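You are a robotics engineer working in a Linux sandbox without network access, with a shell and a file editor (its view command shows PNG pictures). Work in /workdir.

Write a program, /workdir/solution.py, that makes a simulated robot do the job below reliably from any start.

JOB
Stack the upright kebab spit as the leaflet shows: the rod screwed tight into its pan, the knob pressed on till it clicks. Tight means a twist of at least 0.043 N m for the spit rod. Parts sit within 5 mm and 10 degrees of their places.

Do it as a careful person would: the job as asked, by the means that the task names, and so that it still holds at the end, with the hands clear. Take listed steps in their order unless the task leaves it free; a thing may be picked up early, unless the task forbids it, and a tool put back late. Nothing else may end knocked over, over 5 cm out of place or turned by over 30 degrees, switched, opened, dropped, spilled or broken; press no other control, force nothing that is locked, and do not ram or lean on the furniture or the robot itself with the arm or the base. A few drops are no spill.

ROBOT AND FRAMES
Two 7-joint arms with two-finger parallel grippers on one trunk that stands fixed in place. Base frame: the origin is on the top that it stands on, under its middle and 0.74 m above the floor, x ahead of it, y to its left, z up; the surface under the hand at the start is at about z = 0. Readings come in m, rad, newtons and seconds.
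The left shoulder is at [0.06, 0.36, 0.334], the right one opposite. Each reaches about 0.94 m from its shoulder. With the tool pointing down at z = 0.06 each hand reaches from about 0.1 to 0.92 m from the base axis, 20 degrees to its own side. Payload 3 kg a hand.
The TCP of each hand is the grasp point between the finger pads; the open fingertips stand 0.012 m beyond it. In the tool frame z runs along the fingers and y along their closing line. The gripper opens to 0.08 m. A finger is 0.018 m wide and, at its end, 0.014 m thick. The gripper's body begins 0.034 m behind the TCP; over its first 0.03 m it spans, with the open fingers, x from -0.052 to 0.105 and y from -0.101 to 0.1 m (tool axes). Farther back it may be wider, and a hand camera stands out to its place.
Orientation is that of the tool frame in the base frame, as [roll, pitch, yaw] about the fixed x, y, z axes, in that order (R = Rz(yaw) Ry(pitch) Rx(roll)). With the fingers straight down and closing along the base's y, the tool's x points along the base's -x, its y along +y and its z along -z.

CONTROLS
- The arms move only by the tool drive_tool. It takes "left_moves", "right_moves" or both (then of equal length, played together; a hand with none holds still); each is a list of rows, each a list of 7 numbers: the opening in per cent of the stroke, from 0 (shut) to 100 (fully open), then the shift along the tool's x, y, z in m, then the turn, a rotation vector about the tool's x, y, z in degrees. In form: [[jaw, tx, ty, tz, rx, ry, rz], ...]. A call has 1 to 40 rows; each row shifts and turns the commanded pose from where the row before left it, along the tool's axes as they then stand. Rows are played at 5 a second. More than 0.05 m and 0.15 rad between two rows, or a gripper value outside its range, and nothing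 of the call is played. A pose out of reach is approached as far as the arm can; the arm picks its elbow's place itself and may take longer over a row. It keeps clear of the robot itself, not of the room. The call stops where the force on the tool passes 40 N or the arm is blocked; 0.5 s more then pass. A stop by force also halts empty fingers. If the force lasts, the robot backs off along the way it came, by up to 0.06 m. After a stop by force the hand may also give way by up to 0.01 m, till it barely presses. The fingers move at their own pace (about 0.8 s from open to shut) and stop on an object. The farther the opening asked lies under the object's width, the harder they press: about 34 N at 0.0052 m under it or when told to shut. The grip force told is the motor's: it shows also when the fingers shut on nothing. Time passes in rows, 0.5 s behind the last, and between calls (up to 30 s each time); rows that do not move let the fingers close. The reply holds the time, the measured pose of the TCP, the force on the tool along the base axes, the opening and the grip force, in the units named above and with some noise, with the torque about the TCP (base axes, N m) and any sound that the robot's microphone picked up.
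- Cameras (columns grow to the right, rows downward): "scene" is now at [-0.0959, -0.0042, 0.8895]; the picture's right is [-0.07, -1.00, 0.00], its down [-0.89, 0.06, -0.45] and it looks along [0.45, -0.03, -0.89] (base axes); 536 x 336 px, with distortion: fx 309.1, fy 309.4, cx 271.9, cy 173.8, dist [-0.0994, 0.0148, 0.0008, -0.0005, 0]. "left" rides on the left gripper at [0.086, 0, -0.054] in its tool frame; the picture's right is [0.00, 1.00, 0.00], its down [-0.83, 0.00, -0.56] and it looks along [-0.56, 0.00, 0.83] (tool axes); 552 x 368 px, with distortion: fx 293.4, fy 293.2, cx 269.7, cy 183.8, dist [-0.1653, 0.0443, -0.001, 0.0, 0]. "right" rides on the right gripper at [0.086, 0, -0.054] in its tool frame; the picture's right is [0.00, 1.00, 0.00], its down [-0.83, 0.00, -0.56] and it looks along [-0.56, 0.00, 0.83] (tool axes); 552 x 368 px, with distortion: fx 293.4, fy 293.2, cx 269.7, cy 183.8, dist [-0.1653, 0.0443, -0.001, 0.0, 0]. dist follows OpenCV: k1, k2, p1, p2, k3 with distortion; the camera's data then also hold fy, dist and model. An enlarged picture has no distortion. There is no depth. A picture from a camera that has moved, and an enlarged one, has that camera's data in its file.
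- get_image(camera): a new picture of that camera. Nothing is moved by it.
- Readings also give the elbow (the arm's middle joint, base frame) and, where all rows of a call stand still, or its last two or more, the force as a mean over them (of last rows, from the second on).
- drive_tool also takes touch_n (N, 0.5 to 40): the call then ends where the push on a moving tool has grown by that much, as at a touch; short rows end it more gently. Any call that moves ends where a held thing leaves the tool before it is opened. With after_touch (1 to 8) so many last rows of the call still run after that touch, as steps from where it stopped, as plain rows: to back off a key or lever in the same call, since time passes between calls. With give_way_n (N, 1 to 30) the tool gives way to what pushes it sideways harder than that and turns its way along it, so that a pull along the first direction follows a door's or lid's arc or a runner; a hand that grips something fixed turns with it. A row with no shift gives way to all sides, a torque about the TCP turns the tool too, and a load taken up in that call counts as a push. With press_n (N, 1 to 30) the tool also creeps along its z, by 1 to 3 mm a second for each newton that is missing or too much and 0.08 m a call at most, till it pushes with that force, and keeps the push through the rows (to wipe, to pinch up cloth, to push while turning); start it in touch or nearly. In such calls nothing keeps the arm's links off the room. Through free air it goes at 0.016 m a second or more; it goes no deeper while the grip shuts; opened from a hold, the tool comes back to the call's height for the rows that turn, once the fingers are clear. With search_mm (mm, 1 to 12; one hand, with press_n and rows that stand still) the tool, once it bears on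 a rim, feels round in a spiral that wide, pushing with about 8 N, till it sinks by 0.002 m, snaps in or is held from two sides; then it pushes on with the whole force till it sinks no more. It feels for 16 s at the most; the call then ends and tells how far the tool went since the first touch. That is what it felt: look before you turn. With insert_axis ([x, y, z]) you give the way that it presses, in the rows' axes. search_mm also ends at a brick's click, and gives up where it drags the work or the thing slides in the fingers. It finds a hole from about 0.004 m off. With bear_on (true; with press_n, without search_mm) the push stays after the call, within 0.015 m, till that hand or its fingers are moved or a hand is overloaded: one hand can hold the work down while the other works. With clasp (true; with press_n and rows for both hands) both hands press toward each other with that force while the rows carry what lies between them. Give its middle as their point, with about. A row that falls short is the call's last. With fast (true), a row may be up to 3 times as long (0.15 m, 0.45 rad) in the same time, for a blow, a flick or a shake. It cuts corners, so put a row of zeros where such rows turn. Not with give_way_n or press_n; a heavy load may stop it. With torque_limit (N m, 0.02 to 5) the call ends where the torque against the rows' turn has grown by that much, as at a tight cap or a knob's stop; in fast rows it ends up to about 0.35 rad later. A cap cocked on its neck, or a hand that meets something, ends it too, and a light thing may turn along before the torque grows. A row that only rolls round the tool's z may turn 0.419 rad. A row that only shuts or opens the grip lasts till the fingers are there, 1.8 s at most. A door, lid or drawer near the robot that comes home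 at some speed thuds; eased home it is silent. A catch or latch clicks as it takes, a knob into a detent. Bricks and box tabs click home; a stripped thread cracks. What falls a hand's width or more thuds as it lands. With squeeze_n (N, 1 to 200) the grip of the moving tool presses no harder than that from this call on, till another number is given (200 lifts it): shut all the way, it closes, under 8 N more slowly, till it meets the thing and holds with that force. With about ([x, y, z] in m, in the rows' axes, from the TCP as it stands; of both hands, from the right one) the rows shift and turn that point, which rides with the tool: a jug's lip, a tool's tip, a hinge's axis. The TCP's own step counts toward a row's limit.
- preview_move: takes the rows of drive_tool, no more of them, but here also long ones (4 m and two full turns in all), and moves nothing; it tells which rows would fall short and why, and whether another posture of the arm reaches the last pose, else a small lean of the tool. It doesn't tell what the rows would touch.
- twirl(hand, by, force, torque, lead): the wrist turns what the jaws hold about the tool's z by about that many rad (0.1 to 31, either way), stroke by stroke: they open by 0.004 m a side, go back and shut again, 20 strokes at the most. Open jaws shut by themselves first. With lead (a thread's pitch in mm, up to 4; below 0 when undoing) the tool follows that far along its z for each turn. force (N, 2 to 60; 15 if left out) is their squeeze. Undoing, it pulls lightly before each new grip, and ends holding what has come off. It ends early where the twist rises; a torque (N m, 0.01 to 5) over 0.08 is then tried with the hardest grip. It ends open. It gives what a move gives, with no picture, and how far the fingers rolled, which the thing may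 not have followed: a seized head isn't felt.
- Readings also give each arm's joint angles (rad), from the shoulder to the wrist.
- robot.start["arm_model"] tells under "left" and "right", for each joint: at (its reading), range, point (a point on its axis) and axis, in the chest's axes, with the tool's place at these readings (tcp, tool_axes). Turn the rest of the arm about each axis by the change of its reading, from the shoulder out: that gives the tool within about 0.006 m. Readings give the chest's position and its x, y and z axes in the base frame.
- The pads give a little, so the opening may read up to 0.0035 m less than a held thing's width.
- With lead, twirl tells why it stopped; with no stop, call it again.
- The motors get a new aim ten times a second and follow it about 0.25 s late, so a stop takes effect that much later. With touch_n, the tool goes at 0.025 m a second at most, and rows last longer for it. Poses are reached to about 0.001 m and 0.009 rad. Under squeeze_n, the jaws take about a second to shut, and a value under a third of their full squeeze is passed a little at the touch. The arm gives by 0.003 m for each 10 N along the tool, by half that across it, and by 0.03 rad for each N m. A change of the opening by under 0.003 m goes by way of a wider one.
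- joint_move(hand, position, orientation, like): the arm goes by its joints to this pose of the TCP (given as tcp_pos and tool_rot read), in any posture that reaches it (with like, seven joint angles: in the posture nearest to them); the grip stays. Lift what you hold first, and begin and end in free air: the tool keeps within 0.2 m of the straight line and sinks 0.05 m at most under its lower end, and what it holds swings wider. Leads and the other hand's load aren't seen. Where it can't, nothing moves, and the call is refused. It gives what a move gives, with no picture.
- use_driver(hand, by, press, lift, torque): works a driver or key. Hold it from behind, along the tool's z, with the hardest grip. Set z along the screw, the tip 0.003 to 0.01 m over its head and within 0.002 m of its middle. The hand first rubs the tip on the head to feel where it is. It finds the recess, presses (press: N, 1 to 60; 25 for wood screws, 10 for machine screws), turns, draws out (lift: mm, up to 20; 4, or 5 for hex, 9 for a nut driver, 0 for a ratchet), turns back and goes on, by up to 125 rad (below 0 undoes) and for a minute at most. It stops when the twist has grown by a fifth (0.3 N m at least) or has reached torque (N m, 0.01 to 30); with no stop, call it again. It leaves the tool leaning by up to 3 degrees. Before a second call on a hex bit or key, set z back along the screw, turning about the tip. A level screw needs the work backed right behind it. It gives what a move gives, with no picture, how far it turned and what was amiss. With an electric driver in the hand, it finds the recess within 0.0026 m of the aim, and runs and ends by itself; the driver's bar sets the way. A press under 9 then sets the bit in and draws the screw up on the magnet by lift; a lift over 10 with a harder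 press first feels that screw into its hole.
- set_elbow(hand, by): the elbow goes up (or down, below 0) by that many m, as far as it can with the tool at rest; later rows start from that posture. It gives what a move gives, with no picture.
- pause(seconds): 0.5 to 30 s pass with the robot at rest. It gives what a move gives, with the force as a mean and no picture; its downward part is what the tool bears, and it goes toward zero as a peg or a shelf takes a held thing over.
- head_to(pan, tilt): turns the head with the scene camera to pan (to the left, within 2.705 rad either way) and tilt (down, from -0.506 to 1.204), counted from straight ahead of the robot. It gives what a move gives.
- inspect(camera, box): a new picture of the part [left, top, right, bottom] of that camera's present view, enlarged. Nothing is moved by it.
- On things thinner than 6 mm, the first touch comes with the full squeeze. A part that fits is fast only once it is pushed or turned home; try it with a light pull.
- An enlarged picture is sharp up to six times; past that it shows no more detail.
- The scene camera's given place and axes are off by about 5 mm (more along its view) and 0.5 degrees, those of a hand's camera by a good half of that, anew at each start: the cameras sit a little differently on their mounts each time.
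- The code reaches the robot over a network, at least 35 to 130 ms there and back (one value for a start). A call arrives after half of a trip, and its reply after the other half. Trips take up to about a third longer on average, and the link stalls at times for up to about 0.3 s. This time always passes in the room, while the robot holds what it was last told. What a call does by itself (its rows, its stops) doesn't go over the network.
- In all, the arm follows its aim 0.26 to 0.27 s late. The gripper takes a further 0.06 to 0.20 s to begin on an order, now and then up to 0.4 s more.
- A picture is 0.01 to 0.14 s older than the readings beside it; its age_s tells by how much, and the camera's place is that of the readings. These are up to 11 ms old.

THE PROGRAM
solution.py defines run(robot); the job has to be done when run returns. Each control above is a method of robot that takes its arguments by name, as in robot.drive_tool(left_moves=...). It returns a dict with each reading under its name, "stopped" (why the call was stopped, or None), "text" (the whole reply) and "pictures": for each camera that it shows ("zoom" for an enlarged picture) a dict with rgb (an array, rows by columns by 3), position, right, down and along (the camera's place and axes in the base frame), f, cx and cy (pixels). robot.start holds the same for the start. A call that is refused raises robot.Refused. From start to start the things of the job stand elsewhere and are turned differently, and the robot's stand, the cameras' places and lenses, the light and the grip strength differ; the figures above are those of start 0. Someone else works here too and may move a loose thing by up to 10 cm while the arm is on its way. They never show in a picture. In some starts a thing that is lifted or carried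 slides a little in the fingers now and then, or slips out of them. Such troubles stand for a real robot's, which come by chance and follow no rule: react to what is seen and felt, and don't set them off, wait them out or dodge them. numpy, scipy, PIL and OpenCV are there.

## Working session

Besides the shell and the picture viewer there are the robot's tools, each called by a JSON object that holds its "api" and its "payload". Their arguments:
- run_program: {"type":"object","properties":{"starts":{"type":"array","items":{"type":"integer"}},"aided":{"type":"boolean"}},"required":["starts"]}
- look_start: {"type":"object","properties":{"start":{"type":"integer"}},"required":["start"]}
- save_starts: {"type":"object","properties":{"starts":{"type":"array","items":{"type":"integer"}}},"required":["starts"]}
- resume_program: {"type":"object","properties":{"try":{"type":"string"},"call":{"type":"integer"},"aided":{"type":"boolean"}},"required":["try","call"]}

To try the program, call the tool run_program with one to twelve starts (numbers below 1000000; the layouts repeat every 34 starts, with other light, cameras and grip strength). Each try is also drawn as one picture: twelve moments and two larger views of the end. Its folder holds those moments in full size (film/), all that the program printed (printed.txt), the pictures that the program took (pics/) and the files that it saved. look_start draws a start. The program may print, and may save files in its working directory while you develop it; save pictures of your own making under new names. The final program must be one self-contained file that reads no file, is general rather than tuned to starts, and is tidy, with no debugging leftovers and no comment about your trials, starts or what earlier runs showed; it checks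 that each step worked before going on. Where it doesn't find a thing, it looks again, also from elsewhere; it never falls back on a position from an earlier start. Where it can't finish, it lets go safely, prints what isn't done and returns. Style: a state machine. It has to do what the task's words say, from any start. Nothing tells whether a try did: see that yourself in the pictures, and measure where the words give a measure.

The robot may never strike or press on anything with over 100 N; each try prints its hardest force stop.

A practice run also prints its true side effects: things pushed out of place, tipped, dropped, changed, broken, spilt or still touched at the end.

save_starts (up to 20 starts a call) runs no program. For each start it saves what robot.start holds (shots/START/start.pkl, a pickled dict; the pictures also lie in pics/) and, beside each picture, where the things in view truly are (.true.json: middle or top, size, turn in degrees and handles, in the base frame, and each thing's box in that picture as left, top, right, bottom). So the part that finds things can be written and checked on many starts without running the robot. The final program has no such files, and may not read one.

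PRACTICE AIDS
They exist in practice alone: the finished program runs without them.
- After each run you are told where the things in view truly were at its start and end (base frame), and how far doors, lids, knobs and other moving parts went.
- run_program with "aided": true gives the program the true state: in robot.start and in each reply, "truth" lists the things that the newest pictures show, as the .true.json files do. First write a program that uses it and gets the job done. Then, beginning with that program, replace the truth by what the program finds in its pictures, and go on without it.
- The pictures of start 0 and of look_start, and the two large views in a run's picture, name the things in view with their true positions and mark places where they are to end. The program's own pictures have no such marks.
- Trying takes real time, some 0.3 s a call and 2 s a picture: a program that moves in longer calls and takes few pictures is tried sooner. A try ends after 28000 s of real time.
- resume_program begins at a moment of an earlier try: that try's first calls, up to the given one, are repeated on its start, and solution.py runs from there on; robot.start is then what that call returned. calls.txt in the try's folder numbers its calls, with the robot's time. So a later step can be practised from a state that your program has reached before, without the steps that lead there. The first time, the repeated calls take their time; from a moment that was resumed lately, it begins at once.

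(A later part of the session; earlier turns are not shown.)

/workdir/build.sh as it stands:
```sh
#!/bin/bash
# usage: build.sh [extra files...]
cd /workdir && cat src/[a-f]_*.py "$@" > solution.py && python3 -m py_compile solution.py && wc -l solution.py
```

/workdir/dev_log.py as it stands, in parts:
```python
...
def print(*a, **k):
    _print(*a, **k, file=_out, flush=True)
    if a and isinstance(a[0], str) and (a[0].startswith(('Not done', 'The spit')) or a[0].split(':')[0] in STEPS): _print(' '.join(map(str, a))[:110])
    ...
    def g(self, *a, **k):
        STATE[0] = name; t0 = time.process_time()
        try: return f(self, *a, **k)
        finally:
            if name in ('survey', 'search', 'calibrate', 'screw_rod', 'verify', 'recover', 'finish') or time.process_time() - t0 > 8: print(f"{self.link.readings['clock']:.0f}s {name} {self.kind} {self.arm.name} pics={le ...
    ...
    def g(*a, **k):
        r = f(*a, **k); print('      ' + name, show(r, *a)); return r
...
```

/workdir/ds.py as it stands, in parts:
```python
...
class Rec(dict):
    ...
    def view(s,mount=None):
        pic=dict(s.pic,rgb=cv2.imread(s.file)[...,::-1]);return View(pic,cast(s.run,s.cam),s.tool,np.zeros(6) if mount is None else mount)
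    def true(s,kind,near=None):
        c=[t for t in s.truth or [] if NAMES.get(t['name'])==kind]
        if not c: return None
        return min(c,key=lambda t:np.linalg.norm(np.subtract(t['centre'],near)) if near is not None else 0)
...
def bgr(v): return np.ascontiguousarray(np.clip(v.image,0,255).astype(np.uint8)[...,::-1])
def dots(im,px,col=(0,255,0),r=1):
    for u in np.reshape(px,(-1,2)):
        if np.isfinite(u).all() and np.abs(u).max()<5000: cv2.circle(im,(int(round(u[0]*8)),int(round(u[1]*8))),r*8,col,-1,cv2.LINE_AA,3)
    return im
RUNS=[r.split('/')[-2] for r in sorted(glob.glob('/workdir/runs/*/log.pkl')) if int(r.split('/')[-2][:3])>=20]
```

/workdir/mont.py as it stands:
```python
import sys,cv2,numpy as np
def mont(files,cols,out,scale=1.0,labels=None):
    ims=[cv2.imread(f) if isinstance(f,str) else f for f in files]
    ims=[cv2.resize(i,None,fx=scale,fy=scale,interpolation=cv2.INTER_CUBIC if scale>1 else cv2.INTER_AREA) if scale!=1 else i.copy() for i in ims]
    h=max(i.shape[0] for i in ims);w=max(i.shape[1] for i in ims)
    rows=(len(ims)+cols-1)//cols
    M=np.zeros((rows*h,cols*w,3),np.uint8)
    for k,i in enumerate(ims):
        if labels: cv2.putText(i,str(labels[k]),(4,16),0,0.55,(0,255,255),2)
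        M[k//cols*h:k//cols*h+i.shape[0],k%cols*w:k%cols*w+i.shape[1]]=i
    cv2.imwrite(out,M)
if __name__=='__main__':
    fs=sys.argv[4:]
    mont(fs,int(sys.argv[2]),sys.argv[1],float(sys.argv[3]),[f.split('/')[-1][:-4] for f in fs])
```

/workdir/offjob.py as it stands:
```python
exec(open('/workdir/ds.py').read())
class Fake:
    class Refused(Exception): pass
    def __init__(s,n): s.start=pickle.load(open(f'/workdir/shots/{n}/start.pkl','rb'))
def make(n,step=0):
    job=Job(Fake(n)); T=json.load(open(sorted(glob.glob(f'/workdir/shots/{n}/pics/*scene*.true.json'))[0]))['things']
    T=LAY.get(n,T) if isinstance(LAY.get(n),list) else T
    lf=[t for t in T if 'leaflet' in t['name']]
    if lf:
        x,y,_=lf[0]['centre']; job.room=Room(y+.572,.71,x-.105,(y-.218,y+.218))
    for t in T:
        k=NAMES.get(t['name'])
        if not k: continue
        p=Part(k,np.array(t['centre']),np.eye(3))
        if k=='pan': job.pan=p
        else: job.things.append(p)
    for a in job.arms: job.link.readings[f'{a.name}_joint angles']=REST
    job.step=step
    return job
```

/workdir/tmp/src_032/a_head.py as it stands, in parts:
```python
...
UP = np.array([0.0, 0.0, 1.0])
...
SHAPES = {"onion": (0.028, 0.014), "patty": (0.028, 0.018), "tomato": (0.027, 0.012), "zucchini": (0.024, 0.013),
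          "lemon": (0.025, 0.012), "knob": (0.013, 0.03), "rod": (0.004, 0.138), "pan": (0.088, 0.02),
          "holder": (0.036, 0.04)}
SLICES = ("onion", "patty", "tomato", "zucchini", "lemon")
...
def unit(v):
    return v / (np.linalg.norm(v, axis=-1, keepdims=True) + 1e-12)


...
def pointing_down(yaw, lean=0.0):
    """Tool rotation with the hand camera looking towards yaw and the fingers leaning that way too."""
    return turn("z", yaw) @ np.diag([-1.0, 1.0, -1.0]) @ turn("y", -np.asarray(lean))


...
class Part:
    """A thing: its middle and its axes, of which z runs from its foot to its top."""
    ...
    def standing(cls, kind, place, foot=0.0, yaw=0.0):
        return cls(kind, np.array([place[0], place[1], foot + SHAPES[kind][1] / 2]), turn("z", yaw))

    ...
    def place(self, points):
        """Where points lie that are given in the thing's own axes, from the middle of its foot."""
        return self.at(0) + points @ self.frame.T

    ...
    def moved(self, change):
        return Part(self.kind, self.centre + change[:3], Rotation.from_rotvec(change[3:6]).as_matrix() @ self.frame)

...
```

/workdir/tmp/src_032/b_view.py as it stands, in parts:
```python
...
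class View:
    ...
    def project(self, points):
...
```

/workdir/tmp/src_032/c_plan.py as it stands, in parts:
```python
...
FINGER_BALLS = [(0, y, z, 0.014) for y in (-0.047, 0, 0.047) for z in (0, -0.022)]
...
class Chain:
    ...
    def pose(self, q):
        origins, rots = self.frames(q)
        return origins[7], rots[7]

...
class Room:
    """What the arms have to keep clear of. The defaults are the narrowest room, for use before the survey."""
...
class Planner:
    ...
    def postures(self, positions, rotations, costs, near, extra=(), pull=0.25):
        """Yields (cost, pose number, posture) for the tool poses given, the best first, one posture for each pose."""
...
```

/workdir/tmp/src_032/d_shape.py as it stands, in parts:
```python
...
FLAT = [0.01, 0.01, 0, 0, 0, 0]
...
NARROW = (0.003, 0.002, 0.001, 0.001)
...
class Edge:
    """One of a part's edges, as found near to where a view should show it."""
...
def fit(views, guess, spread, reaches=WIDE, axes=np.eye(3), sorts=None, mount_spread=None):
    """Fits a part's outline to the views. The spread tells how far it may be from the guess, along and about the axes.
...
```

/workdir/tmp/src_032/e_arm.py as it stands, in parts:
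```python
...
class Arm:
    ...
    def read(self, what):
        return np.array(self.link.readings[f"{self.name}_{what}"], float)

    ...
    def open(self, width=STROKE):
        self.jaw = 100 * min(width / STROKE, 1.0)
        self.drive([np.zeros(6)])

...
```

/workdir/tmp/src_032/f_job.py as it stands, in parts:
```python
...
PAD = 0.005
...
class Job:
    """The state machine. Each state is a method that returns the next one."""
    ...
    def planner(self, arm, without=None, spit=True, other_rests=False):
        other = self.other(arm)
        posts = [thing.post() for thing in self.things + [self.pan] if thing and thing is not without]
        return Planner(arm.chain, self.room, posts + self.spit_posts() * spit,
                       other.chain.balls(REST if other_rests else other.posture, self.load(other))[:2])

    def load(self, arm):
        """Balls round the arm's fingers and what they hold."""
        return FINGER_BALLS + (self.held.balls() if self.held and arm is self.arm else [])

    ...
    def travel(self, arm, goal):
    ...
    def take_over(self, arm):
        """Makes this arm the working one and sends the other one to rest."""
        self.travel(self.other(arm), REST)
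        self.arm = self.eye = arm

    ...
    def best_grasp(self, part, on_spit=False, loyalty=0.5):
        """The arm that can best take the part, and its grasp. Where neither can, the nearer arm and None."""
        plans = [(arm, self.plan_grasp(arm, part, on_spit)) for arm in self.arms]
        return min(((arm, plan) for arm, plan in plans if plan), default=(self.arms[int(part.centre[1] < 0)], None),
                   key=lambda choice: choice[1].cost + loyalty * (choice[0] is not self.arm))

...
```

```bash
cd /workdir; python3 brief.py 033 | grep -v TOUCH | cut -c1-170
```

```text
== 033_start74
    fit_loose tomato [ 0.4899 -0.2361 0.0107] tilt 9.9 s=[0.86 0.92] err [-0.1 -0.1 0.7] tilt 10
    fit_loose tomato [ 0.4899 -0.2361 0.0106] tilt 10.0 s=[0.86 0.92 0.92] err [-0.1 -0.1 0.6] tilt 10
    fit_pan thread_slice d=[-0.1 -0. ] s=[0.55] err [-1. -0.2 0. ] tilt 0
    fit_pan None
   lemon: the pan is not where it was
   762s finish knob right pics=96 cpu=0.0
   rod:l18 rod:l0 oni:l0 pat:l0 tom:l1 pat:r0 zuc:l0 pat:r0 lem:r0 kno:r0 kno:r0
== 033_start75
    HOVER zucchini left lean=-18 cost=7.0 z=0.0155
   682s finish knob left pics=88 cpu=0.0
   rod:r0 rod:r0 oni:r0 pat:r0 tom:l0 pat:l0 zuc:l-18 pat:l0 lem:l0 kno:l0 kno:l0
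== 033_start76
    IN patty [-1.3 0. ] foot 0.1218 [-0.4 -0.3]
   patty: neither hand can take it
    HOVER patty right lean=-18 cost=8.8 z=0.0154
   773s finish knob right pics=99 cpu=0.0
   rod:r0 rod:r0 oni:l0 pat:r0 tom:l0 pat:l0 zuc:r0 pat:r-18 lem:r0 kno:r-9 kno:r0
== 033_start77
   rod: it does not come tight
    fit_on_spit dz=-2.1 s=[0.75] err [-0.1 1.2 3.8] tilt 0
   rod: it does not come tight
    fit_on_spit dz=-2.2 s=[0.75] err [-1.2 -1. 3.8] tilt 0
    fit_loose patty [0.3097 0.3216 0.017 ] tilt 16.9 s=[0.86 0.82] err [-1.3 -0.4 0. ] tilt 17
    fit_loose patty [0.3096 0.3216 0.017 ] tilt 16.8 s=[0.86 0.82 0.83] err [-1.4 -0.4 -0. ] tilt 17
    fit_loose zucchini [0.3472 0.0244 0.0146] tilt 19.4 s=[0.91 0.93] err [-1.8 -0.6 0.6] tilt 20
    fit_loose zucchini [0.3472 0.0246 0.0145] tilt 19.4 s=[0.91 0.93 0.91] err [-1.8 -0.4 0.5] tilt 20
   730s search patty right pics=87 cpu=13.2
   903s finish knob left pics=113 cpu=0.0
   rod:l0 rod:l0 rod:r0 rod:r0 oni:r0 pat:r15 tom:r0 pat:l-18 zuc:r18 pat:l9 R lem:l0 kno:l0 kno:l0
== 033_start78
   715s finish knob right pics=88 cpu=0.0
   rod:r0 rod:r0 oni:l-9 pat:l0 tom:l0 pat:l0 R R R zuc:l9 pat:r0 lem:r0 kno:r0 kno:r0
== 033_start79
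   396s carry patty left pics=37 cpu=18.8
   550s search zucchini right pics=63 cpu=15.1
   746s finish knob right pics=97 cpu=0.0
   rod:l0 rod:l0 oni:l0 pat:l9 R tom:l0 pat:l0 zuc:r0 pat:r0 lem:r0 kno:r0 kno:r0
== 033_start80
    HOVER onion right lean=-18 cost=6.8 z=0.0165
   768s finish knob right pics=88 cpu=0.0
   rod:r-18 rod:r0 oni:r-18 pat:r0 tom:l0 R pat:r-9 zuc:r0 pat:l-9 lem:l0 kno:r0 kno:r0
== 033_start81
    fit_held d=[-1.6 0.5 -0.4] tip=[4.9 1. ] s=[0.76] err [ 1.2 -0.2 1.7] tilt 0
   702s finish knob right pics=90 cpu=0.0
   rod:l0 rod:l0 oni:l0 pat:r0 tom:l-9 pat:l0 zuc:l0 pat:l0 lem:r0 kno:r9 kno:r0
== 033_start82
    IN onion [-1.3 0. ] foot 0.1223 [-0.1 -2.2]
    [thread_slice] drive_tool t=347.4 p=[ 0.2295 -0.0562 0.118 ] F=[ 0.4 -0.4 -0.3] w=0.0726 foot=0.1046 [0. 0.4] ['heard: thud']
    fit_held d=[-1.5 0.8 6. ] tip=[ 7.3 -0.3] s=[0.78] err [1.4 0.3 1.4] tilt 1
    IN patty [1.3 0. ] foot 0.1225 [ 0.8 -1.2]
   711s finish knob left pics=88 cpu=0.0
   rod:r0 rod:r0 oni:r0 pat:r0 tom:l0 pat:r0 zuc:r0 pat:l0 lem:l0 kno:l0 kno:l0
== 033_start83
    fit_loose onion [ 0.3758 -0.2927 0.0137] tilt 13.3 s=[0.9 0.91] err [-0.2 -0.7 0.7] tilt 13
    fit_loose onion [ 0.3758 -0.2925 0.0137] tilt 13.6 s=[0.9 0.91 0.92] err [-0.2 -0.5 0.7] tilt 13
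    fit_loose patty [0.4992 0.3502 0.0147] tilt 12.3 s=[0.83 0.88] err [-0.8 -0.8 0.7] tilt 11
    fit_loose patty [0.4994 0.3503 0.0146] tilt 11.4 s=[0.82 0.88 0.83] err [-0.6 -0.7 0.6] tilt 11
    IN patty [-1.3 0. ] foot 0.1220 [-1.4 1. ]
   735s finish knob left pics=90 cpu=0.0
   rod:l-27 rod:l0 oni:l13 pat:r0 tom:r0 pat:r0 zuc:l-9 pat:l12 lem:l-9 kno:l0 kno:l0
== 033_start84
    fit_held d=[-1.4 0.1 -0.5] tip=[ 5.5 -1.2] s=[0.74] err [ 0.4 -0.4 0.7] tilt 0
   730s finish knob left pics=90 cpu=0.0
   rod:r0 rod:r0 oni:l0 pat:l9 tom:l0 pat:l0 zuc:l0 pat:l-9 lem:l0 kno:l0 kno:l0
== 033_start85
    fit_loose patty [0.216 0.206 0.0146] tilt 11.0 s=[0.83 0.85] err [-1. 1. 0.6] tilt 10
    fit_loose patty [0.2157 0.2059 0.0145] tilt 10.4 s=[0.81 0.84 0.86] err [-1.3 0.9 0.5] tilt 10
   lemon: the fingers did not close on it
   692s search lemon right pics=89 cpu=13.4
   lemon: neither hand can take it
   759s search lemon right pics=105 cpu=13.6
   lemon: neither hand can take it
   837s search lemon right pics=121 cpu=10.1
   lemon: neither hand can take it
   902s search lemon right pics=137 cpu=10.4
   lemon: neither hand can take it
   974s search lemon right pics=153 cpu=12.4
   lemon: neither hand can take it
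   1046s search lemon right pics=169 cpu=14.5
   lemon: neither hand can take it
   1116s search lemon right pics=185 cpu=14.3
   lemon: neither hand can take it
   1186s search lemon right pics=201 cpu=14.0
   lemon: neither hand can take it
   1262s search lemon right pics=217 cpu=14.3
   lemon: neither hand can take it
   1338s search lemon right pics=233 cpu=13.9
   lemon: neither hand can take it
   Not done: lemon, knob
   rod:r0 rod:r0 oni:l0 pat:r11 tom:l0 pat:l0 zuc:l0 pat:l0 lem:l-18
```

```bash
cd /workdir; sed -n '/seat_rod/,/s screw_rod onion/p' runs/033_start77/log.txt | grep -v THINGS | sed 's/  */ /g' | cut -c1-250 | head -60; echo; grep -n -B6 -A8 "did not close" runs/033_start85/log.txt | sed 's/  */ /g' | cut -c1-250
```

```text
 [seat_rod] drive_tool t=99.9 p=[0.3232 0.1675 0.1321] F=[-0.8 0.7 1. ] w=0.0076 foot=0.0202 [-6.9 -8.9] stopped in row 6 (left hand): TOUCH []
 fit_held_rod d=[-0.9 0.2 -0. ] err [-0.5 0. 0. ] tilt 0
 [seat_rod] drive_tool t=104.4 p=[0.3291 0.1777 0.1299] F=[-1.4 0.9 -0.6] w=0.0076 foot=0.0178 [ 0.1 -0.1] stopped in row 4 (left hand): TOUCH []
 [seat_rod] drive_tool t=105.8 p=[0.3293 0.1783 0.127 ] F=[-0.2 -0.9 -3.5] w=0.0076 foot=0.0149 [0.4 0.5] stopped in row 4 (left hand): TOUCH []
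 [seat_rod] drive_tool t=106.8 p=[0.3292 0.178 0.127 ] F=[ 0.6 -0.3 -0.1] w=0.0076 foot=0.0149 [0.4 0.3] stopped in row 3 (left hand): TOUCH []
 IN rod [0. 0.] foot 0.0149 [0.4 0.3]
 HOVER rod left lean=0 cost=3.2 z=0.1120
 fit_pan screw_rod d=[0.3 0.9] s=[0.78] err [0.1 0.3 0. ] tilt 0
 [screw_rod] twirl t=170.1 p=[0.3293 0.1782 0.1239] F=[ 0.7 -0.7 0.3] w=0.0143 ['fingers rolled: 12.008', 'strokes: 5']
 [screw_rod] twirl t=220.9 p=[0.3288 0.178 0.1207] F=[0.1 0. 0.4] w=0.0142 ['fingers rolled: 12.008', 'strokes: 5']
 [screw_rod] twirl t=272.2 p=[0.3287 0.1783 0.1181] F=[-0.1 -0.5 0.4] w=0.0144 ['fingers rolled: 12.008', 'strokes: 6']
 [screw_rod] twirl t=290.7 p=[0.3283 0.1781 0.1171] F=[0.3 0.8 0.1] w=0.0145 the twist at the wrist rose to the torque asked for ['fingers rolled: 1.78', 'strokes: 3']
298s screw_rod rod left pics=22 cpu=1.6
rod: it does not come tight
300s recover rod left pics=22 cpu=0.0
306s survey rod left pics=27 cpu=4.5
 fit_pan verify d=[-0.3 0.7] s=[0.84] err [-0.3 1. 0. ] tilt 0
 fit_on_spit dz=-2.1 s=[0.75] err [-0.1 1.2 3.8] tilt 0
316s verify rod left pics=29 cpu=1.0
 HOVER rod right lean=0 cost=1.5 z=0.1120
 fit_pan screw_rod d=[-1.5 -1.6] s=[0.82] err [-1.8 -0.6 0. ] tilt 0
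 [screw_rod] twirl t=348.3 p=[0.3269 0.1778 0.1268] F=[ 1.1 -0.7 -0.2] w=0.0139 the twist at the wrist rose to the torque asked for ['fingers rolled: 0.559', 'strokes: 2']
356s screw_rod rod right pics=31 cpu=1.4
rod: it does not come tight
358s recover rod right pics=31 cpu=0.0
364s survey rod right pics=36 cpu=5.5
 fit_pan verify d=[ 0.4 -0.3] s=[0.83] err [-1.4 -0.9 0. ] tilt 0
 fit_on_spit dz=-2.2 s=[0.75] err [-1.2 -1. 3.8] tilt 0
376s verify rod right pics=38 cpu=0.8
 HOVER rod right lean=0 cost=1.4 z=0.1120
 fit_pan screw_rod d=[-0. -0.1] s=[0.82] err [-1.4 -1. 0. ] tilt 0
 [screw_rod] twirl t=415.4 p=[0.3283 0.1769 0.1269] F=[0.6 0.3 1.1] w=0.0143 the twist at the wrist rose to the torque asked for ['fingers rolled: 2.461', 'strokes: 4']
 [screw_rod] drive_tool t=420.2 p=[0.3277 0.177 0.127 ] F=[ 1.3 -0.2 0. ] w=0.0072 stopped in row 3 (right hand): the torque grew by the amount asked []
424s screw_rod onion right pics=40 cpu=2.2

80- fit_pan verify d=[-0.1 0.1] s=[0.82] err [ 0.8 -0.1 0. ] tilt 0
81- fit_on_spit dz=-0.0 s=[0.77] err [ 0.9 0.1 -0. ] tilt 0
82-610s verify lemon left pics=72 cpu=1.0
83- fit_loose lemon [ 0.1804 -0.2903 0.0067] tilt 0.0 s=[0.89 0.88] err [ 0.4 -0.3 0.7] tilt 0
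84- HOVER lemon left lean=-18 cost=5.7 z=0.0150
85- fit_loose lemon [ 0.1804 -0.2903 0.0068] tilt 0.0 s=[0.89 0.88 0.89] err [ 0.4 -0.3 0.8] tilt 0
86:lemon: the fingers did not close on it
87-639s recover lemon left pics=75 cpu=0.0
88- THINGS lem 1.20 [ 0.17 -0.31] hol 0.92 [0.35 0.31] kno 0.90 [ 0.14 -0.13] hol 0.41 [ 0.52 -0.48]
89-644s survey lemon left pics=82 cpu=2.8
90- THINGS hol 0.97 [0.34 0.31] hol 0.89 [0.34 0.31] hol 0.72 [0.35 0.32] kno 0.87 [ 0.13 -0.13] hol 0.56 [0.35 0.34] lem 1.20 [ 0.17 -0.3 ] kno 0.95 [ 0.13 -0.13] lem 1.20 [ 0.18 -0.31] kno 0.72 [ 0.13 -0.12] hol 0.52 [0.36 0.28] lem 1.20 [ 0.18 -0.
91-692s search lemon right pics=89 cpu=13.4
92- fit_loose lemon [ 0.1691 -0.3087 0.0069] tilt 0.0 s=[0.87 0.88] err [-0.9 1.3 0.9] tilt 0
93-lemon: neither hand can take it
94-704s recover lemon right pics=91 cpu=0.0
```

```bash
cd /workdir && cat > t46.py <<'E'
exec(open('offjob.py').read())
kind=sys.argv[1]; job=make(17,3); job.things=[]; job.room=Room(.55,.71,.515,(-.26,.18))
xs=np.arange(.0,.27,.02); ys=np.arange(-.52,.53,.02) if len(sys.argv)<3 else np.arange(*map(float,sys.argv[2:5]))
print('      '+' '.join(f'{x:5.2f}' for x in xs))
for y in ys:
    row=[]
    for x in xs:
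        if min(math.dist((x,y),(.05,s*.36))-.08 for s in(1,-1))<SHAPES[kind][0] or math.hypot(x,y)<.08: row.append('    #'); continue
        arm,plan=job.best_grasp(Part.standing(kind,(x,y)))
        row.append(f"{arm.name[0]}{math.degrees(math.asin(plan.rotation[2,0])):+4.0f}" if plan else '    .')
    print(f'{y:5.2f}',' '.join(row),flush=True)
E
python3 - <<'E'
import pickle,math
L=pickle.load(open('/workdir/layouts.pkl','rb'))
d=sorted((round(min(math.dist(t['centre'][:2],(.06,s*.36)) for s in(1,-1)),3),n,t['name'][:6],t['centre'][:2]) for n in L for t in L[n] if t['size'][0]<.06 and t['centre'][2]<.1)
print(d[:8])
E
time python3 t46.py lemon -.52 -.11 .02
```

```text
[(0.138, 7, 'zucchi', [0.196, -0.337]), (0.139, 17, 'lemon ', [0.18, -0.29]), (0.144, 5, 'onion ', [0.034, -0.218]), (0.161, 13, 'tomato', [0.147, -0.224]), (0.166, 18, 'kefta ', [0.134, 0.211]), (0.17, 6, 'kefta ', [0.227, 0.33]), (0.172, 0, 'kefta ', [0.222, 0.302]), (0.173, 15, 'zucchi', [0.147, -0.21])]
       0.00  0.02  0.04  0.06  0.08  0.10  0.12  0.14  0.16  0.18  0.20  0.22  0.24  0.26
-0.52 r  -9 r  -9 r  -9 r  -9 r  -9 r  -9 r  -9 r  -9 r  -9 r  -9 r  +9 r  +9 r  +9 r  +0
-0.50 r  -9 r -18 r -18 r -18 r -18 r -18 r  -9 r  -9 r  -9 r  -9 r  -9 r  +9 r  +9 r  +0
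-0.48 r -18     .     .     .     .     . r -18 r -18 r  -9 r  -9 r  -9 r  +9 r  +9 r  +9
-0.46     .     #     #     #     #     .     .     . r -18 r  -9 r  -9 r  -9 r  +9 r  +9
-0.44     #     #     #     #     #     #     .     .     . r -18 r  -9 r  -9 r  -9 r  +9
-0.42     #     #     #     #     #     #     #     .     . l -18 r  -9 l  -9 l  -9 l  +9
-0.40     #     #     #     #     #     #     #     #     .     . l -18 l  -9 l  +0 l  +0
-0.38     #     #     #     #     #     #     #     #     .     . l -18 l  -9 l  +0 l  +0
-0.36     #     #     #     #     #     #     #     #     .     . l -18 l  -9 l  +0 l  +0
-0.34     #     #     #     #     #     #     #     #     .     . l -18 l  -9 l  +0 l  +0
-0.32     #     #     #     #     #     #     #     #     .     . l -18 l  +0 l  +0 l  +0
-0.30     #     #     #     #     #     #     #     .     . l -18 l  -9 l  +0 l  +0 l  +0
-0.28     #     #     #     #     #     #     .     .     . l -18 l  -9 l  +0 l  +0 l  +0
-0.26     .     #     #     #     #     .     .     . l -18 l  -9 l  +0 l  +0 l  +0 l  +0
-0.24 l -18     .     .     .     .     . l -18 l -18 l  -9 l  +0 l  +0 l  +0 l  +0 l  +0
-0.22 l  -9 l -18 l -18 l -18 l -18 l -18 l  -9 l  -9 l  -9 l  +0 l  +0 l  +0 l  +0 l  +0
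-0.20 l  -9 l  -9 l  -9 l  -9 l  -9 l  -9 l  -9 l  -9 l  +0 l  +0 l  +0 l  +0 l  +0 l  +0
-0.18 l  -9 l  -9 l  -9 l  -9 l  -9 l  -9 l  +0 l  +0 l  +0 l  +0 l  +0 l  +0 l  +0 l  +0
-0.16 l  +0 l  +0 l  +0 l  +0 l  +0 l  +0 l  +0 l  +0 l  +0 l  +0 l  +0 l  +0 l  +0 l  +0
-0.14 l  +0 l  +0 l  +0 l  +0 l  +0 l  +0 l  +0 l  +0 l  +0 l  +0 l  +0 l  +0 l  +0 l  +0
-0.12 l  -9 l  -9 l  -9 l  -9 l  -9 l  +0 l  +0 l  +0 l  +0 l  +0 l  +0 l  +0 l  +0 l  +0
real	2m29.074s
user	2m18.586s
sys	0m10.241s
```

```bash
cd /workdir && cat > dev_col.py <<'E'


def _col(self):
    for arm, az in ((self.arms[0], 25), (self.arms[1], -20)):
        self.take_over(arm); out = np.array([math.cos(math.radians(az)), math.sin(math.radians(az)), 0]); axis = np.array([.06, -.36, 0])
        for lean, dyaw in ((18, 0), (0, 0), (-27, 0), (0, 90)):
            rot = pointing_down(np.radians([az + 180 + dyaw + 180 * (lean < 0)]), np.radians([lean])); r0 = .26 if lean < 0 or dyaw else .2
            pos = axis + r0 * out + UP * .1
            q = next((q for _, _, q in self.planner(arm).postures(pos[None], rot, np.zeros(1), arm.posture, FINGER_BALLS)), None)
            if q is None: print(arm.name, lean, dyaw, 'no posture'); continue
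            try: self.travel(arm, q)
            except Retry as e: print(e); continue
            R = arm.pose[1]; rows = [[100, *map(float, R.T @ (-.08 * UP)), 0, 0, 0]] + [[100, *map(float, R.T @ (-.005 * out)), 0, 0, 0]] * 34
            t = self.link.robot.preview_move(**{f'{arm.name}_moves': rows})['text']
            print(arm.name, lean, dyaw, 'r0', r0, [l[:330] for l in t.split('\n') if not l.startswith(('left_', 'right_', 'chest', 'head', 'clock', 'truth'))][:3])
    return None
Job.choose = _col
E
./build.sh dev_log.py dev_col.py
```

```text
1664 solution.py
```

{"api": "run_program", "payload": {"starts": [76]}}

```text
start 76: the program ran to its end; ended at 48 s after 34 calls; force stops 0; side effects: none; picture: runs/034_start76/film.png
truly, at the start (base frame, m): spit drip pan middle [0.275, -0.016, 0.01], turned 127.0 degrees; onion slice middle [0.171, -0.189, 0.007], turned -73.0 degrees; kefta patty middle [0.195, 0.214, 0.009], turned -175.0 degrees; tomato slice middle [0.298, -0.325, 0.014], turned 93.0 degrees; kefta patty middle [0.284, 0.442, 0.009], turned -96.0 degrees; zucchini slice middle [0.512, -0.382, 0.007], turned 90.0 degrees; kefta patty middle [0.537, 0.306, 0.009], turned 130.0 degrees; lemon slice middle [0.461, 0.014, 0.006], turned -167.0 degrees; spit rod middle [0.278, 0.285, 0.075], turned -82.0 degrees; spit knob middle [0.483, -0.111, 0.015], turned 151.0 degrees; leaflet middle [0.624, -0.003, 0.133], turned -90.0 degrees; meat board middle [0.37, 0.18, 0.004], turned -90.0 degrees; rod holder middle [0.278, 0.285, 0.02], turned -82.0 degrees
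truly, at the end (base frame, m): spit drip pan middle [0.275, -0.016, 0.01], turned 127.0 degrees; onion slice middle [0.171, -0.189, 0.007], turned -73.0 degrees; kefta patty middle [0.195, 0.214, 0.009], turned -175.0 degrees; tomato slice middle [0.298, -0.325, 0.014], turned 93.0 degrees; kefta patty middle [0.284, 0.442, 0.009], turned -96.0 degrees; zucchini slice middle [0.512, -0.382, 0.007], turned 90.0 degrees; kefta patty middle [0.537, 0.306, 0.009], turned 130.0 degrees; lemon slice middle [0.461, 0.014, 0.006], turned -167.0 degrees; spit rod middle [0.278, 0.285, 0.075], turned -82.0 degrees; spit knob middle [0.483, -0.111, 0.015], turned 151.0 degrees; lamb kebab middle [0.335, -0.489, 0.017], turned -2.0 degrees; lamb kebab middle [0.335, -0.542, 0.017], turned -1.0 degrees; resting tray middle [0.335, -0.568, 0.005], turned -90.0 degrees; lamb kebab middle [0.335, -0.594, 0.017], turned 1.0 degrees; lamb kebab middle [0.335, -0.647, 0.017], turned 2.0 degrees; vegetable board middle [0.355, -0.256, 0.004], turned -88.0 degrees
truly, parts that move: window sash turns from 0 (shut) to 80 (open) degrees: 0 at the start, 0 to 0 on the way, 0 at the end; second left window sash turns from 0 (shut) to 80 (open) degrees: 0 at the start, 0 to 0 on the way, 0 at the end
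```

```bash
cd /workdir && cut -c1-520 runs/034_start76/log.txt | tail -12
```

```text
  THINGS zuc 1.20 [ 0.5  -0.38] lem 1.20 [0.45 0.01] oni 1.20 [ 0.16 -0.19] tom 1.20 [ 0.29 -0.33] kno 0.98 [ 0.48 -0.12] hol 0.95 [0.28 0.28] pat 0.93 [0.19 0.21] pat 0.89 [0.28 0.43] pat 0.88 [0.53 0.29] rod 0.95 [0.28 0.28]
13s survey rod left pics=7 cpu=2.5
left 18 0 r0 0.2 ["left hand would fall short: row 14, 15, 16, 17, 18, 19, 20, 21, 22, 23, 24, 25, 26, 27, 28, 29, 30, 31, 32, 33, 34, 35 (row 14: the arm would meet the robot's body; short by 0.005 m and 0.0 rad; no clear posture reaches the last pose from here)"]
left 0 0 r0 0.2 ["left hand would fall short: row 11, 12, 13, 14, 15, 16, 17, 18, 19, 20, 21, 22, 23, 24, 25, 26, 27, 28, 29, 30, 31, 32, 33, 34, 35 (row 11: the arm would meet the robot's body; short by 0.006 m and 0.0 rad; no clear posture reaches the last pose from here)"]
left -27 0 r0 0.26 ["left hand would fall short: row 20, 21, 22, 23, 24, 25, 26, 27, 28, 29, 30, 31, 32, 33, 34, 35 (row 20: the arm would meet the robot's body; short by 0.006 m and 0.0 rad; no clear posture reaches the last pose from here)"]
left 0 90 r0 0.26 ["left hand would fall short: row 12, 13, 14, 15, 16, 17, 18, 19, 20, 21, 22, 23, 24, 25, 26, 27, 28, 29, 30, 31, 32, 33, 34, 35 (row 12: the arm would meet the robot's body; short by 0.003 m and 0.0 rad; no clear posture reaches the last pose from here)"]
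right 18 0 no posture
right 0 0 r0 0.2 ['right hand would fall short: row 1, 2, 3, 4, 5, 6, 7, 8, 9, 10, 11, 12, 13, 14, 15, 16, 17, 18, 19, 20, 21, 22, 23, 24, 25, 26, 27, 28, 29, 30, 31, 32, 33, 34, 35 (row 1: joint 1, 3 at its end (1 is at the shoulder); short by 0.019 m and 0.0 rad; no clear posture reaches the last pose from here)']
right -27 0 r0 0.26 ["right hand would fall short: row 21, 22, 23, 24, 25, 26, 27, 28, 29, 30, 31, 32, 33, 34, 35 (row 21: the arm would meet the robot's body; short by 0.006 m and 0.0 rad; no clear posture reaches the last pose from here)"]
right 0 90 r0 0.26 ["right hand would fall short: row 14, 15, 16, 17, 18, 19, 20, 21, 22, 23, 24, 25, 26, 27, 28, 29, 30, 31, 32, 33, 34, 35 (row 14: the arm would meet the robot's body; short by 0.005 m and 0.0 rad; no clear posture reaches the last pose from here)"]
```

```bash
cd /workdir && cat > t47.py <<'E'
exec(open('ds.py').read())
R=load('033_start85'); L=[r for r in R if r.kind=='lemon' and r.state=='grasp'][0]
p,rot=L.tool; print(p,rot[:,0],rot[:,2],L.true('lemon'))
e=[r for r in R if r.kind=='lemon' and r.state=='examine'][2].true('lemon'); print(e); d=np.subtract(e['centre'],L.true('lemon')['centre']); print(d, unit(rot[:2,0])@d[:2], rot[:2,1]@d[:2])
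# which grasps used an offset so far
for run in RUNS:
    if run[:3] not in('023','024','027','033'): continue
    try: R=load(run)
    except AssertionError: continue
    for r in R:
        if r.state=='carry' and r.kind in SLICES and r.held is not None:
            c,a=r.held; x=np.cross([0,1,0],-a); off=(c+a*(0.01-SHAPES[r.kind][1]/2)-[0,0,PAD])@x
            if abs(off)>.005 and R[r.n-1].state!='carry': print(run,r.kind,round(off,4),round(math.degrees(math.asin(-a[0]))),r.width)
E
python3 t47.py; grep -n "" runs/033_start85/calls.txt | sed -n '255,275p'
```

```text
[ 0.1921 -0.2702  0.0825] [ 0.4754  0.8231 -0.3108] [-0.1541 -0.2699 -0.9505] {'name': 'lemon slice', 'centre': [0.18, -0.29, 0.006], 'size': [0.05, 0.05, 0.012], 'yaw': -120.0, 'tilt': 0, 'foot_top_z': [0.0, 0.012]}
{'name': 'lemon slice', 'centre': [0.17, -0.31, 0.006], 'size': [0.05, 0.05, 0.012], 'yaw': -119.0, 'tilt': 0, 'foot_top_z': [0.0, 0.012]}
[-0.01 -0.02  0.  ] -0.02232024297170368 0.0013331064006641498
024_start37 patty -0.0104 18 0.0543
027_start41 zucchini -0.0109 18 0.0469
033_start75 zucchini -0.0098 18 0.0472
033_start76 patty -0.0102 18 0.0542
255:255 614.8 s joint_move
256:256 614.9 s inspect
257:257 617.2 s joint_move
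258:258 618.4 s joint_move
259:259 618.5 s inspect
260:260 621.8 s joint_move
261:261 624.1 s joint_move
262:262 625.6 s drive_tool
263:263 625.8 s inspect
264:264 629.4 s drive_tool
265:265 631.8 s drive_tool
266:266 635.2 s drive_tool
267:267 636.7 s drive_tool
268:268 638.7 s drive_tool
269:269 641.2 s joint_move
270:270 643.1 s joint_move
271:271 644.2 s head_to
272:272 644.4 s get_image
273:273 644.5 s inspect
274:274 644.6 s inspect
275:275 644.7 s inspect
```

```bash
cd /workdir && grep -h "fit_pan thread_slice" runs/02[47]*/log.txt runs/033*/log.txt | grep -o "s=\[[0-9.]*" | cut -c4- | sort -n | awk '{a[NR]=$1} END{print NR,a[1],a[2],a[3],a[4],a[5],a[int(NR/10)],a[int(NR/2)]}'; cat > t48.py <<'E'
exec(open('shapefit.py').read())
R=load('033_start74'); L=[r for r in R if r.state=='thread_slice']; ims=[]
for r in L[-3:]:
    v=r.view(r.mount); g=Part('pan',r.pan,np.eye(3)); p,s=fit([v],g,[0.01,0.01,0.004,0,0,0],sorts=('silhouette',)); print(r.kind,s,p.centre-g.centre)
    e=Edge(v,g,.002,'silhouette'); im=bgr(v); dots(im,v.project(g.place(e.points))); dots(im,e.found,(0,0,255)); ims.append(im)
cv2.imwrite('tmp/a.png',np.hstack(ims))
E
python3 t48.py
```

```text
181 0.55 0.65 0.7 0.73 0.73 0.75 0.79
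patty [0.8133] [ 0.      0.0001 -0.    ]
lemon [0.3627] [-0.0012  0.0013 -0.0052]
lemon [0.7908] [-0.     -0.0001  0.0001]
```

View /workdir/tmp/a.png

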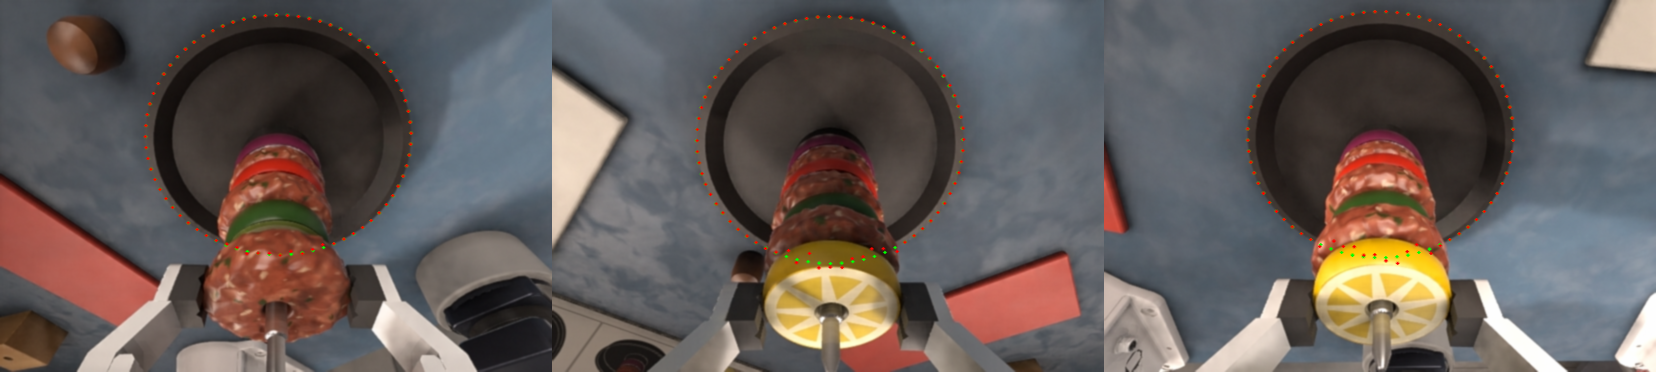

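```bash
cd /workdir && cat > t49.py <<'E'
exec(open('ds.py').read()); out=[]
for run in [r for r in RUNS if r[:3] in('033','027')]:
    R=load(run)
    for r in R:
        if r.state in('thread_slice',) or r.state in('carry','verify') and R[r.n-1].state!=r.state and r.step>0:
            v=r.view(r.mount); g=Part('pan',r.pan,np.eye(3))
            p,(s,)=fit([v],g,[0.01,0.01,0.004,0,0,0],sorts=('silhouette',)); p2,(s2,)=fit([v],g,FLAT,NARROW,sorts=('silhouette',))
            p3,(s3,)=fit([v],g.moved(np.array([.008,.003,0,0,0,0])),FLAT,NARROW,sorts=('silhouette',))
            out.append((s,s2,s3,np.linalg.norm(p3.centre-p2.centre)))
            if min(s,s2)<.62 or s3>.5 and out[-1][3]>.001: print(run,r.state,r.kind,np.round(out[-1],3),((p.centre-p2.centre)*1000).round(1))
print(len(out),np.percentile(out,[0,1,10,50,100],axis=0))
E
python3 t49.py | tail -22
```

```text
033_start74 thread_slice tomato [0.422 0.547 0.084 0.006] [-0.9 -0.  -4.4]
033_start74 thread_slice patty [0.369 0.653 0.14  0.005] [-0.8  0.6 -5.3]
033_start74 thread_slice lemon [0.363 0.613 0.108 0.008] [-0.9  1.1 -5.2]
476 [[0.3627 0.5473 0.0838 0.    ]
 [0.7333 0.7298 0.1131 0.    ]
 [0.7778 0.7724 0.1475 0.    ]
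 [0.8249 0.8209 0.8008 0.    ]
 [0.9544 0.9528 0.953  0.0087]]
```

```bash
cd /workdir && grep -n "twirl" runs/033_start77/calls.txt | head -5; cat > solution.py <<'E'
import numpy as np
def run(robot):
    def d(jaw, rows, **k): return robot.drive_tool(left_moves=[[jaw, 0, 0, 0, 0, 0, r] for r in rows], **k)
    out = []
    for lim in (.05, .06, .07, .08, .1, .13, .08, .06):
        d(20, [0]); d(20, [-8] * 3 + [0, 0]); r = d(0, [0], squeeze_n=200); y0 = r['left_joint angles'][6]; f = r['left_finger_force']
        r = d(0, [4] * 6, torque_limit=lim)
        out.append(f"lim {lim} grip {f} {r['left_finger_force']} w {r['left_width']} turned {np.degrees(r['left_joint angles'][6] - y0):.1f} Tz {r['left_wrist_torque'][2]} {(r['stopped'] or '')[:16]}")
    d(20, [0]); d(20, [-8] * 6 + [0, 0]); d(0, [0], squeeze_n=200)
    out.append('Tz ' + ' '.join(str(d(0, [4])['left_wrist_torque'][2]) for _ in range(12)))
    d(20, [0]); print('\n'.join(out))
E
```

```text
70:70 170.1 s twirl
73:73 220.9 s twirl
76:76 272.2 s twirl
79:79 290.7 s twirl
108:108 348.3 s twirl
```

{"api": "resume_program", "payload": {"try": "033_start77", "call": 81, "aided": true}}

```text
start 77: the program ran to its end; ended at 349 s after 48 calls; force stops 0; side effects: none; picture: runs/035_start77/film.png
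truly, at the start (base frame, m): spit drip pan middle [0.329, 0.177, 0.01], turned -88.0 degrees; onion slice middle [0.175, 0.004, 0.007], turned 60.0 degrees; kefta patty middle [0.311, 0.322, 0.017], turned 66.0 degrees; tomato slice middle [0.455, -0.031, 0.014], turned -136.0 degrees; zucchini slice middle [0.349, 0.025, 0.014], turned 143.0 degrees; kefta patty middle [0.591, 0.451, 0.009], turned 63.0 degrees; lemon slice middle [0.164, -0.106, 0.006], turned 162.0 degrees; spit rod middle [0.345, 0.519, 0.075], turned -99.0 degrees; spit knob middle [0.481, 0.193, 0.015], turned -13.0 degrees; rod holder middle [0.345, 0.519, 0.02], turned -99.0 degrees; leaflet middle [0.625, 0.16, 0.133], turned -91.0 degrees; meat board middle [0.37, 0.38, 0.004], turned -90.0 degrees; vegetable board middle [0.366, -0.071, 0.004], turned -87.0 degrees
truly, at the end (base frame, m): spit drip pan middle [0.329, 0.176, 0.01], turned -88.0 degrees; onion slice middle [0.175, 0.004, 0.007], turned 60.0 degrees; kefta patty middle [0.311, 0.322, 0.017], turned 66.0 degrees; tomato slice middle [0.455, -0.031, 0.014], turned -136.0 degrees; zucchini slice middle [0.349, 0.025, 0.014], turned 143.0 degrees; kefta patty middle [0.591, 0.451, 0.009], turned 63.0 degrees; lemon slice middle [0.164, -0.106, 0.006], turned 162.0 degrees; spit rod middle [0.329, 0.176, 0.078], turned 171.0 degrees; spit knob middle [0.481, 0.193, 0.015], turned -13.0 degrees; meat board middle [0.37, 0.38, 0.004], turned -90.0 degrees; vegetable board middle [0.366, -0.071, 0.004], turned -87.0 degrees; leaflet middle [0.625, 0.16, 0.133], turned -91.0 degrees; rod holder middle [0.345, 0.519, 0.02], turned -99.0 degrees; second left window handle middle [0.779, -0.264, 0.637], turned to 0.0 degrees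 (shut 0.0, open 90.0)
truly, parts that move: second left window sash turns from 0 (shut) to 80 (open) degrees: 0 at the start, 0 to 0 on the way, 0 at the end; second left window handle turns from 0 (shut) to 90 (open) degrees: 0 at the start, 0 to 0 on the way, 0 at the end
lim 0.05 grip 30.9 31.1 w 0.0073 turned -0.7 Tz -0.01 stopped in row 2
lim 0.06 grip 30.6 30.9 w 0.0072 turned -1.2 Tz -0.01 stopped in row 2
lim 0.07 grip 30.8 31.0 w 0.007 turned -9.2 Tz -0.05 stopped in row 3
lim 0.08 grip 31.4 30.7 w 0.0072 turned -2.8 Tz 0.03 stopped in row 3
lim 0.1 grip 31.0 30.8 w 0.0073 turned -16.4 Tz -0.02 stopped in row 6
lim 0.13 grip 31.2 31.0 w 0.0072 turned -22.2 Tz 0.08 
lim 0.08 grip 30.9 31.2 w 0.0075 turned -0.5 Tz 0.03 stopped in row 2
lim 0.06 grip 30.9 31.4 w 0.0071 turned -1.7 Tz 0.03 stopped in row 2
Tz 0.05 0.07 0.08 0.07 0.02 0.03 0.03 0.01 0.1 0.1 0.13 0.05
```

```bash
cd /workdir && cat > t50.py <<'E'
exec(open('ds.py').read()); ims=[]
for run in ('032_start73','032_start70','032_start72'):
    R=load(run); L=[r for r in R if r.state=='carry' and r.kind=='rod'][:2]
    ims.append(np.hstack([cv2.resize(bgr(r.view()),(414,276)) for r in L]))
cv2.imwrite('tmp/a.png',np.vstack(ims))
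E
python3 t50.py
```

```text
(no output)
```

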